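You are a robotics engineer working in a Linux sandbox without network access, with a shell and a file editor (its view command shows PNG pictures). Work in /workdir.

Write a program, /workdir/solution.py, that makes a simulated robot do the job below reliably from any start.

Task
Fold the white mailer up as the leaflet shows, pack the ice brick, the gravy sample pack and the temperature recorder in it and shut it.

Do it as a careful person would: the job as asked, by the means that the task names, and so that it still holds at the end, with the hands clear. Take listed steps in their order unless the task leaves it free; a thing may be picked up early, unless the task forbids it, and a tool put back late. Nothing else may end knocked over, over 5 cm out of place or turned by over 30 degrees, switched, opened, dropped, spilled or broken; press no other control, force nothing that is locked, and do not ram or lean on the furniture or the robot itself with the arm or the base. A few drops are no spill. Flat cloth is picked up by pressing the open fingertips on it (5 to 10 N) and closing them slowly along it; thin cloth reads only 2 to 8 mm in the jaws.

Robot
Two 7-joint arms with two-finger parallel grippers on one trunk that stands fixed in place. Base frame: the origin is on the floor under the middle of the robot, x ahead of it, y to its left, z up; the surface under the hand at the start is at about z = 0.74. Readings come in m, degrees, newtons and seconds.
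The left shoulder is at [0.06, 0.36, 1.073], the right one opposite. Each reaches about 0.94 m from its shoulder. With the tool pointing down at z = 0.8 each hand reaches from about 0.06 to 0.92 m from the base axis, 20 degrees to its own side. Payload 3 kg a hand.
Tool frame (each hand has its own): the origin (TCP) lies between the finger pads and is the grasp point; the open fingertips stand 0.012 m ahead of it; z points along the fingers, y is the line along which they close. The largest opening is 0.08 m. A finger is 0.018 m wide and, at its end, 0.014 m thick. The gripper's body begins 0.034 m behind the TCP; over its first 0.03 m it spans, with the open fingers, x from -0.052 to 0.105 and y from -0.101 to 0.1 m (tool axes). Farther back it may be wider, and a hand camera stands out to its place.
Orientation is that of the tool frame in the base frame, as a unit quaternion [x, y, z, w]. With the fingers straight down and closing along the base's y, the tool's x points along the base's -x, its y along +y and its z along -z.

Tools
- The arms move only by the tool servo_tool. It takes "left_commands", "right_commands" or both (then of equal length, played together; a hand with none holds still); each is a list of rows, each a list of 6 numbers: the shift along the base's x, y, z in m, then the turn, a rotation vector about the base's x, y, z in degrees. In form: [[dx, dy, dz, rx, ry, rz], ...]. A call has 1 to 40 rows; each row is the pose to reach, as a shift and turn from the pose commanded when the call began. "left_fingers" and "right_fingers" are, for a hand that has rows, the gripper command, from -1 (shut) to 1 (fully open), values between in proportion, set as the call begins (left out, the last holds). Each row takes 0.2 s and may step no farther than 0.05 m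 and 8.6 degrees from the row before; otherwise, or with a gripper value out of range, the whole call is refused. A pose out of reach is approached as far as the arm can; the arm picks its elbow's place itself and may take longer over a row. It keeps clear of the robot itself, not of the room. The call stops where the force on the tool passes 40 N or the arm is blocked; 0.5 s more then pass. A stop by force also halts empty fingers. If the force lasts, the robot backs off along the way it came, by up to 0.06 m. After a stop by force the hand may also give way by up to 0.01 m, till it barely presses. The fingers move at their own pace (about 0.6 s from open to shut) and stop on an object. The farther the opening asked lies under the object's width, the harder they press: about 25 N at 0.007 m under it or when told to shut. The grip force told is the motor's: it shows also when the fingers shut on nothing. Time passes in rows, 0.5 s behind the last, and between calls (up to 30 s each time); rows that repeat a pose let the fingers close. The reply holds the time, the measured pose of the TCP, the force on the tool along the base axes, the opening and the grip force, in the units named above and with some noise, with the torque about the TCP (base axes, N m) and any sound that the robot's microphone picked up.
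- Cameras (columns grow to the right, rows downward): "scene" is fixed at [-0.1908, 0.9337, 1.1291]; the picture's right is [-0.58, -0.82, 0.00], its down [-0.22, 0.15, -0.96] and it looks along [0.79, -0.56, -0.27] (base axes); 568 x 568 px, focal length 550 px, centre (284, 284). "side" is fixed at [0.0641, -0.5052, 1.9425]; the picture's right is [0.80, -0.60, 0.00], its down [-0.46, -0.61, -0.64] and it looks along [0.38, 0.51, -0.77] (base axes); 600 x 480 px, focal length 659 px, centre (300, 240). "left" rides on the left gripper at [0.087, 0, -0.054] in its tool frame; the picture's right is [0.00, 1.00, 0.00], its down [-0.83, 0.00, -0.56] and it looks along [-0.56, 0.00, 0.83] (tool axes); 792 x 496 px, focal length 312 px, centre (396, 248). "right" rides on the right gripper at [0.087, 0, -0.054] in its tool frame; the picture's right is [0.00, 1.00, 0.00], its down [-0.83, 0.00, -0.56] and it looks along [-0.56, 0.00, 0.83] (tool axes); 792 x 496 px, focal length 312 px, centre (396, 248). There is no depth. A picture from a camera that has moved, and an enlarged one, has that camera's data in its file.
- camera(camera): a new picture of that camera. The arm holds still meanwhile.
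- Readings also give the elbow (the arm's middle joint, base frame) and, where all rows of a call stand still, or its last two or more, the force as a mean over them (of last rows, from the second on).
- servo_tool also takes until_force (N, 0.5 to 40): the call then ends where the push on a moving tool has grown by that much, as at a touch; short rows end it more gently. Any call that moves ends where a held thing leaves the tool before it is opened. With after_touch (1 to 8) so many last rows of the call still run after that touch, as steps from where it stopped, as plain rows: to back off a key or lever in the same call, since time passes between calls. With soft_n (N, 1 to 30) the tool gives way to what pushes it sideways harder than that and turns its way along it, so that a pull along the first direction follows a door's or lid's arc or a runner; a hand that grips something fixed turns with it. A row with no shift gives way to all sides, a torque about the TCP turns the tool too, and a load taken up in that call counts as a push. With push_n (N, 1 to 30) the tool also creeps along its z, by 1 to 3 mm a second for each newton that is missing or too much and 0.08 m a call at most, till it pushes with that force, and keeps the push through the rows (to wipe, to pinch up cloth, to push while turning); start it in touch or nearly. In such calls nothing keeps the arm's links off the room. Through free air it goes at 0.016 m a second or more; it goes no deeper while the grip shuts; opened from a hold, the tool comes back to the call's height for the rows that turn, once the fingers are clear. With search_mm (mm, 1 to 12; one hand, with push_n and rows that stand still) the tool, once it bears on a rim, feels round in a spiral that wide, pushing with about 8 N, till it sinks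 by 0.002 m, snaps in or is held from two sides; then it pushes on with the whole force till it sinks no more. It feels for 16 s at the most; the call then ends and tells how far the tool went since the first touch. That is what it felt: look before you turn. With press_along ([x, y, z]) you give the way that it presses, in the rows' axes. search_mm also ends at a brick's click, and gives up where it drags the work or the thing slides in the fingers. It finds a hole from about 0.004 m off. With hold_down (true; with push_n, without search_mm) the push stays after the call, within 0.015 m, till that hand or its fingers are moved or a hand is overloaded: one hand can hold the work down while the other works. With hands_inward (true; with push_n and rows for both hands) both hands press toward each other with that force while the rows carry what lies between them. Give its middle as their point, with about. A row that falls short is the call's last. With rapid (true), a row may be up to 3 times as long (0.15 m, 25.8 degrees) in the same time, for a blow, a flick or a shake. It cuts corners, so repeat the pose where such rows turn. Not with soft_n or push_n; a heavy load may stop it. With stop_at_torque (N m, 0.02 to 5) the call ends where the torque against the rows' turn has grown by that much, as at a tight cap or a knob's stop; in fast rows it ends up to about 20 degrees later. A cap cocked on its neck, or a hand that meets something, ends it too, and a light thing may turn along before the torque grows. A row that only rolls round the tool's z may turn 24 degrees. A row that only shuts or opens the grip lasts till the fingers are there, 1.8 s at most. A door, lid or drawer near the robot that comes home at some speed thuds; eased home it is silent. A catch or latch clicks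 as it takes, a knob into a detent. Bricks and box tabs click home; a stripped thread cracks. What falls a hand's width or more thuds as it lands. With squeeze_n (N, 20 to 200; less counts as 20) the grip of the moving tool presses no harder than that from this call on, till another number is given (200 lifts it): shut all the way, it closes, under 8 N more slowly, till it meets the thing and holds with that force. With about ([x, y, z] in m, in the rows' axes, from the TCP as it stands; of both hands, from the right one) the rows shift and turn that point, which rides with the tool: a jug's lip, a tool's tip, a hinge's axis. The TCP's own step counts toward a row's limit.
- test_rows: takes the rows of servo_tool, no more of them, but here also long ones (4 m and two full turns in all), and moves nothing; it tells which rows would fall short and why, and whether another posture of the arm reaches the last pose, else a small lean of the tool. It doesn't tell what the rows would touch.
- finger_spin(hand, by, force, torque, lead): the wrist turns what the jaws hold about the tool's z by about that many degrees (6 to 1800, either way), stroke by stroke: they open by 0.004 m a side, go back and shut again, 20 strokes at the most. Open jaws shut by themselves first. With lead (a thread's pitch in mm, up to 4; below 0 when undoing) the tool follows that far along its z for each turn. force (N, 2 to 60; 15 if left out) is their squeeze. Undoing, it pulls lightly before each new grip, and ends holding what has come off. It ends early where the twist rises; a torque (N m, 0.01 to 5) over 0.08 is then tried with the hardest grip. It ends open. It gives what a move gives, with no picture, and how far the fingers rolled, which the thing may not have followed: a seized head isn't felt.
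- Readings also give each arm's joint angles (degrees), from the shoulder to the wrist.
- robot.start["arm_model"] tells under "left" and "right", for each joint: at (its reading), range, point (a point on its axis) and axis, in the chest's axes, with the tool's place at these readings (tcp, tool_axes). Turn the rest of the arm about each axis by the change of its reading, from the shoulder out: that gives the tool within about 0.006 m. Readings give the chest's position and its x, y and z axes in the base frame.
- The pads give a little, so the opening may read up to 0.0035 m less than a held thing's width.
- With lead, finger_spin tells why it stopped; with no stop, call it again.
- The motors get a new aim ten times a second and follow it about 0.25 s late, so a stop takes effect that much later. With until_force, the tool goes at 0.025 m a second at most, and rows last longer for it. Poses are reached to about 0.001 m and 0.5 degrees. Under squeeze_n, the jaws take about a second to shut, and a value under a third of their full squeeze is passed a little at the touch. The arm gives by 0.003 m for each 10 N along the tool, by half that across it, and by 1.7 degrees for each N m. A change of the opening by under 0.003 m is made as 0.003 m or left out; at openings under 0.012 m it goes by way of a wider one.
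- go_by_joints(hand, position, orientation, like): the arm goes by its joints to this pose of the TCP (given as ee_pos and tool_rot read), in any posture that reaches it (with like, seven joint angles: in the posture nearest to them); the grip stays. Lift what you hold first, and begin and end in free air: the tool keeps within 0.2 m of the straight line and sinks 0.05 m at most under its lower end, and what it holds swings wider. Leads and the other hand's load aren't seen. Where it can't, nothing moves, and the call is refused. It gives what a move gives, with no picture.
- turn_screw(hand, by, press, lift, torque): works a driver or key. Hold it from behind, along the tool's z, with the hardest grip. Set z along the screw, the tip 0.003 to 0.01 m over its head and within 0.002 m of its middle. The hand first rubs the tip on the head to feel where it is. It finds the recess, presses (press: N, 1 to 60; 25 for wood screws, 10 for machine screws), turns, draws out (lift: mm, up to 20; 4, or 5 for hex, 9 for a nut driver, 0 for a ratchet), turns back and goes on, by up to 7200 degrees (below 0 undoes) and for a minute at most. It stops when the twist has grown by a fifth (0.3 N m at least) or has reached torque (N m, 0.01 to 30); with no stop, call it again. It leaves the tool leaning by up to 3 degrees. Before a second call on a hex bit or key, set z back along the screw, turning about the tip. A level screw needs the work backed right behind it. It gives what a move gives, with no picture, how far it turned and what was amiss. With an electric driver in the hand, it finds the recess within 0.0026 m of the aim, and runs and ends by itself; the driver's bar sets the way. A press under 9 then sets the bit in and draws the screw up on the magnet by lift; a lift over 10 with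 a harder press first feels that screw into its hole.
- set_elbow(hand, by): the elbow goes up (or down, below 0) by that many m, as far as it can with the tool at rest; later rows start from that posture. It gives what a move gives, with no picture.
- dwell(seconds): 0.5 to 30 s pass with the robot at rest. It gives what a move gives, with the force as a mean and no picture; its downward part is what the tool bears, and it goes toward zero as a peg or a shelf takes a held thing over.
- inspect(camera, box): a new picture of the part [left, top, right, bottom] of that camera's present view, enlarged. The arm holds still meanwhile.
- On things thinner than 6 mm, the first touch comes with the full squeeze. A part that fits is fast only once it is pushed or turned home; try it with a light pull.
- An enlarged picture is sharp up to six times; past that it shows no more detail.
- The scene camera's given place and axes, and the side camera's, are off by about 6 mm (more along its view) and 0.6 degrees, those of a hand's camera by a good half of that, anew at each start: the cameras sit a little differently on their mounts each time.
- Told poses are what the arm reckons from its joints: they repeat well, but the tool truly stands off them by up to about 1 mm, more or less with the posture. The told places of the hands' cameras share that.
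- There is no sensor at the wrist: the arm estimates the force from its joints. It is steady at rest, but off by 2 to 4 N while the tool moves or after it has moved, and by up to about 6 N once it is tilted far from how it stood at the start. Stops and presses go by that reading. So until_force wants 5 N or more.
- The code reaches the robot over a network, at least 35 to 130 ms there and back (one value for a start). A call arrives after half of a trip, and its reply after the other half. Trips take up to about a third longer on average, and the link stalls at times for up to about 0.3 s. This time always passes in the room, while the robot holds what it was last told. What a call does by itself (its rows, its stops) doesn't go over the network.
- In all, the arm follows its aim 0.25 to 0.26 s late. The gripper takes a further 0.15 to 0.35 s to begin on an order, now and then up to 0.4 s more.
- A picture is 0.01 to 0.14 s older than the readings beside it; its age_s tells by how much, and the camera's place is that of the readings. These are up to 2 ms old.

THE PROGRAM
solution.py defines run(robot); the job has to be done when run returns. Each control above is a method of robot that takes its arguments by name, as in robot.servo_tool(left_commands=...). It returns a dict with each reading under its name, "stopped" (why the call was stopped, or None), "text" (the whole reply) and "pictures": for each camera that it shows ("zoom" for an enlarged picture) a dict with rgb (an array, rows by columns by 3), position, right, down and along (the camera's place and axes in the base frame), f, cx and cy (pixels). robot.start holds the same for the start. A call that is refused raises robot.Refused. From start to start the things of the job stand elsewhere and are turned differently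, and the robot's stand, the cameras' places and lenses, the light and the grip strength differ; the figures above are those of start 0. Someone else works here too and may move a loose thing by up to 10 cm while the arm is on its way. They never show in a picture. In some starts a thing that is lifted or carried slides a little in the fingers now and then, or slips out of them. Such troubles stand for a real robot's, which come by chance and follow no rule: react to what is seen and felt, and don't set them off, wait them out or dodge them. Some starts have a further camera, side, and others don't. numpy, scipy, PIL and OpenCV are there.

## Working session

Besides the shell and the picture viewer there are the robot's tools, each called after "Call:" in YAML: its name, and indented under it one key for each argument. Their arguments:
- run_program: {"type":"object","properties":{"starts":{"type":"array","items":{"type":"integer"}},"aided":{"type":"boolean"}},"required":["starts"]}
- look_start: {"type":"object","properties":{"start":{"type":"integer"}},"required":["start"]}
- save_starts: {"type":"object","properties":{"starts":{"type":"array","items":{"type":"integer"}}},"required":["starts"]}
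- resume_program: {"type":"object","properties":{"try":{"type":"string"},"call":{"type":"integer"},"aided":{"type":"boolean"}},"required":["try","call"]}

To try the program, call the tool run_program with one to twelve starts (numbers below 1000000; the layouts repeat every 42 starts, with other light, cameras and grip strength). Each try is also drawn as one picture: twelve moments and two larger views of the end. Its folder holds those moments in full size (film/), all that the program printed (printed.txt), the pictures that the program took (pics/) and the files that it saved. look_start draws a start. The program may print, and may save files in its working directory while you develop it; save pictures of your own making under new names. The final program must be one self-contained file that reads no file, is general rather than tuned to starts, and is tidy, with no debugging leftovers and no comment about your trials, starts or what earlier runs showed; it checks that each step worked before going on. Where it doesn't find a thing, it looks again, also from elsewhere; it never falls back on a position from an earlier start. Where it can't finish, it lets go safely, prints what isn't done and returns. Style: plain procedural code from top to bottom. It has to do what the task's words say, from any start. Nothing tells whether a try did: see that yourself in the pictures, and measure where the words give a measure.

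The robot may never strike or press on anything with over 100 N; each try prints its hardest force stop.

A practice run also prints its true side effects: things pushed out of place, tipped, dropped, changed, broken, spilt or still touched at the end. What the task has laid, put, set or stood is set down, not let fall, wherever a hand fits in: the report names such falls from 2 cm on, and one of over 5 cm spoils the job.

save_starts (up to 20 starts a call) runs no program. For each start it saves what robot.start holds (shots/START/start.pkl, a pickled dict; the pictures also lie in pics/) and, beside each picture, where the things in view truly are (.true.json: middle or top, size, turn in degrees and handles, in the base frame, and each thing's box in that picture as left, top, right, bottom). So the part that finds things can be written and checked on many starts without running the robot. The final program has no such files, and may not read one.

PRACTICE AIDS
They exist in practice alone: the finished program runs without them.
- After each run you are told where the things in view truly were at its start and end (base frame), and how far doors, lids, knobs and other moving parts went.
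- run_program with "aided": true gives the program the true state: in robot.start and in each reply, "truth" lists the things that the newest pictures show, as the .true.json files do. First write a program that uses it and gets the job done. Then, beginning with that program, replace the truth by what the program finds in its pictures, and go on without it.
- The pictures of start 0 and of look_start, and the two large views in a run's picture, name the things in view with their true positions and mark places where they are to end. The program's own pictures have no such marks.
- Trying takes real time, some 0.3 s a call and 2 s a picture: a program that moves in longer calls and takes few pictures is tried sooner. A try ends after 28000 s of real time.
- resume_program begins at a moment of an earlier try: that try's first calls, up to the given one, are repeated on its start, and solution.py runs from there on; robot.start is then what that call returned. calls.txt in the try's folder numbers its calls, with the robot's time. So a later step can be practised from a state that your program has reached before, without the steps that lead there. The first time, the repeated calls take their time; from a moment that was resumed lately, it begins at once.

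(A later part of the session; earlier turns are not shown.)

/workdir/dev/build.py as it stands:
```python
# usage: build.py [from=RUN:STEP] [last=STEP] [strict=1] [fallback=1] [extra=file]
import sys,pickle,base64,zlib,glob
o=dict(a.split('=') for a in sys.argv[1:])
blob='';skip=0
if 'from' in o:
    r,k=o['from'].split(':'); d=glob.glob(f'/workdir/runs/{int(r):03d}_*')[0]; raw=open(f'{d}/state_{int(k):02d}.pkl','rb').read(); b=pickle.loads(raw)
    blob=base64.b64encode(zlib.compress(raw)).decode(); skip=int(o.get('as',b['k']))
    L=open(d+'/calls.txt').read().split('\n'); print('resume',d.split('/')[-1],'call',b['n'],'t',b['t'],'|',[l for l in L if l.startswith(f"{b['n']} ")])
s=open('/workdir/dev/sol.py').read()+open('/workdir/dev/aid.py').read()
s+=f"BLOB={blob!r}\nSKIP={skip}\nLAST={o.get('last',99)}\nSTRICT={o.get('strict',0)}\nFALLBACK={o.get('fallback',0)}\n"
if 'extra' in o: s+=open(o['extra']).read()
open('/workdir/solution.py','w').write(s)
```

```bash
cd /workdir && wc -l dev/sol.py dev/aid.py dev/build.py dev/dry2.py
```

```text
 1486 dev/sol.py
  132 dev/aid.py
   12 dev/build.py
  131 dev/dry2.py
 1761 total
```

```bash
cd /workdir && sed -n 1,420p dev/sol.py
```

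```text
"""Folds the white mailer, packs the ice brick, the gravy sample and the recorder in it and shuts it.

Lengths are in mm and angles in degrees. The mailer's frame has its origin on the table under the middle of
its floor, X toward the lid and Y to the left; its place is [x, y, turn] in the base frame. A hand's pose is
[x, y, z, yaw, tilt about x, tilt about y] in the base frame. Card springs back by about 40 %, so each
crease is folded well past the angle that it is to keep and held there for a while.
"""
import re
from contextlib import suppress
from types import SimpleNamespace

import cv2
import numpy as np
from scipy.ndimage import map_coordinates
from scipy.optimize import least_squares
from scipy.spatial.transform import Rotation


def V(*values):
    return np.array(values, float)


LEFT, RIGHT = HANDS = ('left', 'right')
SIGN = {LEFT: 1, RIGHT: -1}
OTHER = {LEFT: RIGHT, RIGHT: LEFT}
SHOULDER = {LEFT: V(60, 360), RIGHT: V(60, -360)}
DOWN = Rotation.from_quat([0, 1, 0, 0])
TABLE = 740.0
TIP = 12.6                  # from the TCP to the fingertips
HOME = {hand: V(470, 420 * k, TABLE + 300, -90 * k, 0, 0) for hand, k in SIGN.items()}
ELBOW_OUT = 20.0            # angle of the upper arm's roll joint
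OVERVIEWS = (V(420, -120, TABLE + 400, 0, 0, 0), V(470, -260, TABLE + 380, 20, 0, 0), V(560, -60, TABLE + 380, 0, 0, 0))

HALF_CARD = 1.5
HALF_FLOOR = 58.9           # from the middle of the floor to the creases of the front and the back wall
SIDE_CREASE = 98.3
WALL = 69.0                 # height of the walls
LID = 114.8

# Where the arms reach the mailer well for each part of the work.
CREASE_PLACE = V(520, 160, -50)
PUSH_PLACE = V(525, 140, -65)
SIDE_PLACE = {RIGHT: V(530, 135, 0), LEFT: V(545, -30, 0)}
PACK_PLACE = V(545, 80, 0)

# Each item's size, and its place in the mailer: X, Y and the height that it lies on.
ICE, GRAVY, RECORDER = 'ice brick', 'gravy sample pack', 'temperature recorder'
SIZE = {ICE: V(104, 52, 17), GRAVY: V(85, 52, 17), RECORDER: V(72, 36, 16)}
BERTH = {ICE: V(4, 28, 3), GRAVY: V(3, -28, 3), RECORDER: V(3, 0, 20)}

S = SimpleNamespace()       # what the program knows of the robot and the work


class Setback(Exception):
    """A step went wrong and may be tried again."""


class OutOfReach(Setback):
    """A hand did not get where it was sent."""


class Failure(Exception):
    """The job cannot be finished."""


# ---------------------------------------------------------------- the blank

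def blank_panels():
    """For each panel: its parent, a point on its crease, the crease's axis, its range and its flat outline."""
    def box(x0, x1, y0, y1):
        return [(x0, y0), (x1, y0), (x1, y1), (x0, y1)]

    ear = [(62, 95), (126, 95), (124, 125), (110, 150), (66, 150), (62, 146)]
    wing = [(131, 87), (236, 87), (216, 147), (178, 147), (155, 129), (141, 114), (133, 100)]
    tuck = [(242.7, -83.5), (288, -83.5), (300, -78), (305, -66), (305, 66), (300, 78), (288, 83.5), (242.7, 83.5)]
    panels = {
        'floor': (None, None, None, None, box(-58.9, 58.9, -98.3, 98.3)),
        'front': ('floor', (-58.9, 0), (0, 1), (0, 105), box(-127.7, -58.9, -95, 95)),
        'back': ('floor', (58.9, 0), (0, -1), (0, 110), box(58.9, 127.9, -95, 95)),
        'lid': ('back', (127.9, 0), (0, -1), (-5, 95), box(127.9, 242.7, -87, 87)),
        'tuck': ('lid', (242.7, 0), (0, -1), (0, 110), tuck)}
    for side, k in SIGN.items():
        for name, parent, y, limits, outline in (
                ('outer', 'floor', 98.3, (0, 90), box(-60.5, 60.5, 98.3, 167.3)),
                ('top', f'{side} outer', 167.3, (0, 95), box(-56.5, 56.5, 167.3, 173.8)),
                ('inner', f'{side} top', 173.8, (0, 95), [(-56.5, 173.8), (56.5, 173.8), (54, 242), (-54, 242)]),
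                ('back ear', 'back', 95, (-50, 120), ear),
                ('front ear', 'front', 95, (-20, 120), [(-x, y) for x, y in ear[::-1]]),
                ('wing', 'lid', 87, (0, 125), wing)):
            panels[f'{side} {name}'] = (parent, (0, y * k), (k, 0), limits, [(x, y * k) for x, y in outline[::k]])
    return panels


PANELS = blank_panels()
INDEX = {name: i for i, name in enumerate(PANELS)}


def blank_map():
    """The flat blank as a picture of panel numbers, two pixels to the mm."""
    flat = np.full((1300, 1300), -1, np.int32)
    for name, (*_, outline) in PANELS.items():
        cv2.fillPoly(flat, [np.round(2 * np.array(outline) + 650).astype(np.int32)], INDEX[name])
    return flat


FLAT = blank_map()


def panel_at(xy):
    column, row = np.moveaxis(np.clip(np.round(2 * xy + 650), 0, 1299).astype(int), -1, 0)
    return FLAT[row, column]


def blank_rim():
    """Points along the edges of all panels: the panel, the point, the way along the edge, and whether it is cut."""
    rows = []
    for name, (*_, outline) in PANELS.items():
        corners = np.array(outline, float)
        for a, b in zip(corners, np.roll(corners, -1, 0)):
            length = np.linalg.norm(b - a)
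            count = max(1, round(length / 6))
            rows += [(INDEX[name], *(a + (b - a) * (i + 0.5) / count), *((b - a) / length)) for i in range(count)]
    rows = np.array(rows)
    outward = rows[:, [4, 3]] * [1, -1]
    return SimpleNamespace(panel=rows[:, 0].astype(int), point=rows[:, 1:3], along=rows[:, 3:5], outward=outward,
                           cut=panel_at(rows[:, 1:3] + 0.9 * outward) < 0)


RIM = blank_rim()


def unit(angle):
    return V(np.cos(np.radians(angle)), np.sin(np.radians(angle)))


def turned(xy, angle):
    c, s = unit(angle)
    return np.asarray(xy, float) @ [[c, s], [-s, c]]


def wrap(angle, middle=0.0):
    return (angle - middle + 180) % 360 - 180 + middle


def panel_frames(place, folds):
    """The rotations and origins that take each panel from the flat blank to the base frame."""
    turns = Rotation.from_rotvec([(0, 0, place[2])] + [V(*PANELS[n][2], 0) * folds[n] for n in list(PANELS)[1:]],
                                 degrees=True).as_matrix()
    axes, origins = [turns[0]], [V(place[0], place[1], TABLE + HALF_CARD)]
    for turn, (parent, point, *_) in zip(turns[1:], list(PANELS.values())[1:]):
        crease, i = V(*point, 0), INDEX[parent]
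        axes.append(axes[i] @ turn)
        origins.append(origins[i] + axes[i] @ (crease - turn @ crease))
    return np.array(axes), np.array(origins)


def rim_points(place, folds):
    """The rim's points in the base frame, with the axes of their panels."""
    axes, origins = (a[RIM.panel] for a in panel_frames(place, folds))
    return origins + np.einsum('nij,nj->ni', axes[:, :, :2], RIM.point), axes


def expect(**folds):
    """Notes the angles that these creases should now have; the next look measures them."""
    for name, angle in folds.items():
        S.folds[name] = angle
        S.unsure.add(name)


# ---------------------------------------------------------------- poses

def rotation(q):
    return Rotation.from_rotvec([q[4], q[5], 0], degrees=True) * Rotation.from_euler('z', q[3], degrees=True) * DOWN


def as_pose(position, orientation, near_yaw):
    turn = orientation * DOWN.inv()
    up = turn.apply([0, 0, 1])
    sine = np.hypot(up[0], up[1])
    tilt = V(-up[1], up[0], 0) / max(sine, 1e-9) * np.degrees(np.arctan2(sine, up[2]))
    yaw = (Rotation.from_rotvec(tilt, degrees=True).inv() * turn).as_rotvec(degrees=True)[2]
    return V(*position, wrap(yaw, near_yaw), *tilt[:2])


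def offset(x, y, z=0.0):
    """A shift along the mailer's axes, to be added to a pose."""
    return V(*turned((x, y), S.place[2]), z, 0, 0, 0)


def spot(x, y, z):
    return V(*S.place[:2], TABLE) + offset(x, y, z)[:3]


def in_mailer(point):
    return turned(point[:2] - S.place[:2], -S.place[2])


def pose(hand, x, y, z, camera, lean=0.0, toward=0.0, at=(0, 0, 0)):
    """The pose that has the tool's point `at` on (x, y, z) of the mailer's frame.

    Upright, the hand has its camera toward the direction `camera`; then its wrist leans to the direction `toward`.
    """
    q = V(*spot(x, y, z), wrap(S.place[2] + camera + 180, -60 * SIGN[hand]), *(lean * unit(S.place[2] + toward + 90)))
    q[:3] -= rotation(q).apply(at)
    return q


def level(hand, toward, lean, x=0.0, y=0.0, z=0.0):
    """A nearly level hand with its camera on top, its wrist toward a direction and its fingertips on (x, y, z)."""
    return pose(hand, x, y, z, toward + 180, lean, toward, (0, 0, TIP))


def touching(q, panel, x, y, folds, gap=0.0, off=0.0):
    """Pose q, shifted till its fingertips touch the outer face of a panel at the point (x, y) of the flat blank."""
    axes, origin = (a[INDEX[panel]] for a in panel_frames(S.place, {**S.folds, **folds}))
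    normal = -axes[:, 2]
    corners = rotation(q).apply([(a, b * (gap / 2 + 14), TIP) for a in (-9, 9) for b in (-1, 1)])
    middle = corners.mean(0)
    stand_off = HALF_CARD + off - ((corners - middle) @ normal).min()
    return V(*(origin + axes @ V(x, y, 0) - middle + normal * stand_off), *q[3:])


def swung(q, centre, turn):
    """Pose q, turned about a point by a rotation vector given in the mailer's axes."""
    turn = Rotation.from_rotvec(offset(*turn)[:3], degrees=True)
    return as_pose(centre + turn.apply(q[:3] - centre), turn * rotation(q), q[3])


# ---------------------------------------------------------------- moving

def measured(hand):
    return as_pose(1000 * np.array(S.reply[f'{hand}_ee_pos']), Rotation.from_quat(S.reply[f'{hand}_tool_rot']),
                   S.pose[hand][3])


def opening(hand):
    return 1000 * S.reply[f'{hand}_finger_gap']


def force(hand):
    return np.array(S.reply[f'{hand}_contact_force'], float)


def note(reply):
    S.reply = reply
    S.clicks += sum(line.count('click') for line in reply['text'].split('\n') if line.startswith('heard'))


def dwell(seconds):
    note(S.robot.dwell(seconds=seconds))


def rows_for(hand, poses):
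    start = S.pose[hand]
    back = rotation(start).inv()
    return [[float(v) for v in (*((q - start)[:3] / 1000), *(rotation(q) * back).as_rotvec(degrees=True))] for q in poses]


def in_steps(ways, step, turn):
    """Splits the hands' ways, which are played together, into steps of at most that length and turn."""
    steps = {hand: [S.pose[hand]] for hand in ways}
    for i in range(max(map(len, ways.values()))):
        legs = {hand: (steps[hand][-1], way[min(i, len(way) - 1)]) for hand, way in ways.items()}
        count = max(max(np.linalg.norm((b - a)[:3]) / step, np.linalg.norm((b - a)[3:]) / turn) for a, b in legs.values())
        for hand, (a, b) in legs.items():
            steps[hand] += list(np.linspace(a, b, max(1, int(np.ceil(count - 1e-6))) + 1)[1:])
    return {hand: poses[1:] for hand, poses in steps.items()}


def move(ways, gaps=None, step=40.0, turn=8.0, rest=0, **options):
    """Takes the hands through their lists of poses. Returns False where a touch that was asked for ended the move."""
    steps = {hand: poses + poses[-1:] * rest for hand, poses in in_steps(ways, step, turn).items()}
    fingers = {f'{hand}_fingers': gap / 40 - 1 for hand, gap in (gaps or {}).items() if gap is not None}
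    while any(steps.values()):
        rows = {f'{hand}_commands': rows_for(hand, poses[:40]) for hand, poses in steps.items()}
        note(S.robot.servo_tool(**rows, **fingers, **options))
        stopped = S.reply['stopped']
        if stopped:
            for hand in HANDS if 'limit' in stopped else steps:
                S.pose[hand] = measured(hand)
            if 'held thing' in stopped:
                row = int(re.search(r'row (\d+)', stopped)[1])
                steps = in_steps({hand: poses[row - 1:] for hand, poses in steps.items()}, step, turn)
                continue
            if 'until_force' in options and 'limit' not in stopped:
                return False
            raise Setback(stopped)
        for hand, poses in steps.items():
            S.pose[hand], steps[hand] = poses[:40][-1], poses[40:]
        for hand in steps:
            if f'{hand} hand out of reach' in S.reply['text']:
                miss, S.pose[hand] = measured(hand) - S.pose[hand], measured(hand)
                if np.linalg.norm(miss[:3]) > 6 or np.linalg.norm(miss[3:]) > 5:
                    raise OutOfReach(f'the {hand} hand cannot get there')
                steps = in_steps(steps, step, turn) if steps[hand] else steps
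    return True


def go(hand, way, gap=None, **options):
    return move({hand: np.atleast_2d(way)}, {hand: gap}, **options)


def jaws(hand, gap):
    go(hand, S.pose[hand], gap, rest=4)


def raised(q, height):
    return V(q[0], q[1], max(q[2], TABLE + height), *q[3:])


def travel(hand, q, gap=None, height=150.0, **options):
    """Goes up to a safe height, across, and down onto q, the last part slowly."""
    height = max(height, S.pose[hand][2] - TABLE, q[2] - TABLE)
    near = raised(q, min(height, q[2] - TABLE + 25))
    way = [raised(S.pose[hand], height), raised(q, height)] + [near + (q - near) * t for t in (0, 0.4, 0.7, 0.9, 1)]
    go(hand, way, gap, **options)


def visit(hand, q, gap=None):
    """Rises, then goes straight to a pose in free air."""
    if np.abs(q - S.pose[hand]).max() > 0.1 or (gap is not None and abs(gap - opening(hand)) > 3):
        go(hand, [raised(S.pose[hand], q[2] - TABLE), q], gap, rest=1)


def elbow_error(hand):
    return ELBOW_OUT - S.reply[f'{hand}_joint angles'][2]


def mind_posture(hand):
    """With the tool in free air, swings the elbow to a little outside the arm's plane, which leaves the other arm room."""
    q = S.pose[hand]
    for _ in range(4):
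        like, error = np.array(S.reply[f'{hand}_joint angles'], float), elbow_error(hand)
        if abs(error) < 8:
            break
        if abs(error) > 75:
            like[1] *= np.cos(np.radians(like[2]))
        else:
            error = np.clip(error, -30, 30)
        like[[0, 2]] += -error, error
        try:
            note(S.robot.go_by_joints(hand=hand, position=(q[:3] / 1000).tolist(), orientation=rotation(q).as_quat().tolist(),
                                      like=like.tolist()))
        except S.robot.Refused:
            break


def go_home(hand):
    visit(hand, HOME[hand])
    mind_posture(hand)


def can_reach(hand, poses):
    way = [raised(poses[0], 200), *poses]
    return 'fall short' not in S.robot.test_rows(**{f'{hand}_commands': rows_for(hand, way)})['text']


def press(hand, x, y, camera, lean, toward, newtons, preload=0.0, height=150.0):
    """Holds the card down at (x, y) with the open fingertips, pushing it toward the front by the preload only."""
    def standing(z):
        q = pose(hand, x, y, z, camera, lean, toward)
        corners = rotation(q).apply([(a, b, TIP) for a in (-9, 9) for b in (-54, 54)])
        q[:3] -= corners[corners[:, 2] < corners[:, 2].min() + 0.05].mean(0)
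        return q

    travel(hand, standing(11), 80, height, rest=2)
    idle = force(hand)
    S.job[hand] = 'press'
    go(hand, standing(1.5), step=2)
    # A pressing arm also pushes away from its shoulder: slant the press against that, then trim what is left.
    outward = S.pose[hand][:2] - SHOULDER[hand]
    wanted = preload * unit(S.place[2] + 180)
    slant = (wanted - 0.25 * newtons * outward / np.linalg.norm(outward)) / 26
    go(hand, S.pose[hand], rest=7, push_n=newtons, press_along=[*map(float, slant), -1])
    trim = (wanted + (force(hand) - idle)[:2]) / 3
    go(hand, S.pose[hand] + V(*trim, 0, 0, 0, 0), step=0.7, rest=4, push_n=newtons, hold_down=True, press_along=[0, 0, -1])
    S.pose[hand] = measured(hand)
    S.easing = [V(*-wanted / 3, 1), V(*-(slant * 26 / 3 + trim), 10), V(*-(slant * 26 / 3 + trim), 30)]


def unpress(hand):
    """Eases the push and lifts the hand. The card may jerk as it comes free, which stops the arm but does no harm."""
    S.job[hand] = None
    try:
        go(hand, [S.pose[hand] + V(*shift, 0, 0, 0) for shift in S.easing], step=5, rest=2)
        S.pose[hand] = measured(hand)
    except Setback:
        go(hand, S.pose[hand] + offset(0, 0, 20), step=5, rest=2)


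def withdraw():
    """Lets go of everything, backs both hands away along their fingers and takes them home."""
    for hand in sorted(HANDS, key=lambda h: S.job[h] is not None):
        for _ in range(3):
            try:
                if S.job[hand] in SIZE:
                    set_down(hand)
                elif S.job[hand] == 'press':
                    unpress(hand)
                elif S.job[hand] == 'front':
                    release_front(hand)
                elif S.job[hand] == 'side':
                    release_side(hand)
                else:
                    jaws(hand, 40 if 1.5 < opening(hand) < 40 else None)
                    back = rotation(S.pose[hand]).apply([0, 0, -1]) * np.clip(TABLE + 290 - S.pose[hand][2], 0, 90)
                    go(hand, S.pose[hand] + V(*back, 0, 0, 0), step=15)
                go_home(hand)
                break
            except Setback:
                S.job[hand] = None


# ---------------------------------------------------------------- pictures

def camera_frame(view):
    """The place and the axes of a picture's camera, corrected by how it was found to sit on its mount."""
    mount = S.mount[view.hand]
    return view.position + mount[:3] @ view.axes, Rotation.from_rotvec(mount[3:], degrees=True).as_matrix() @ view.axes
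```

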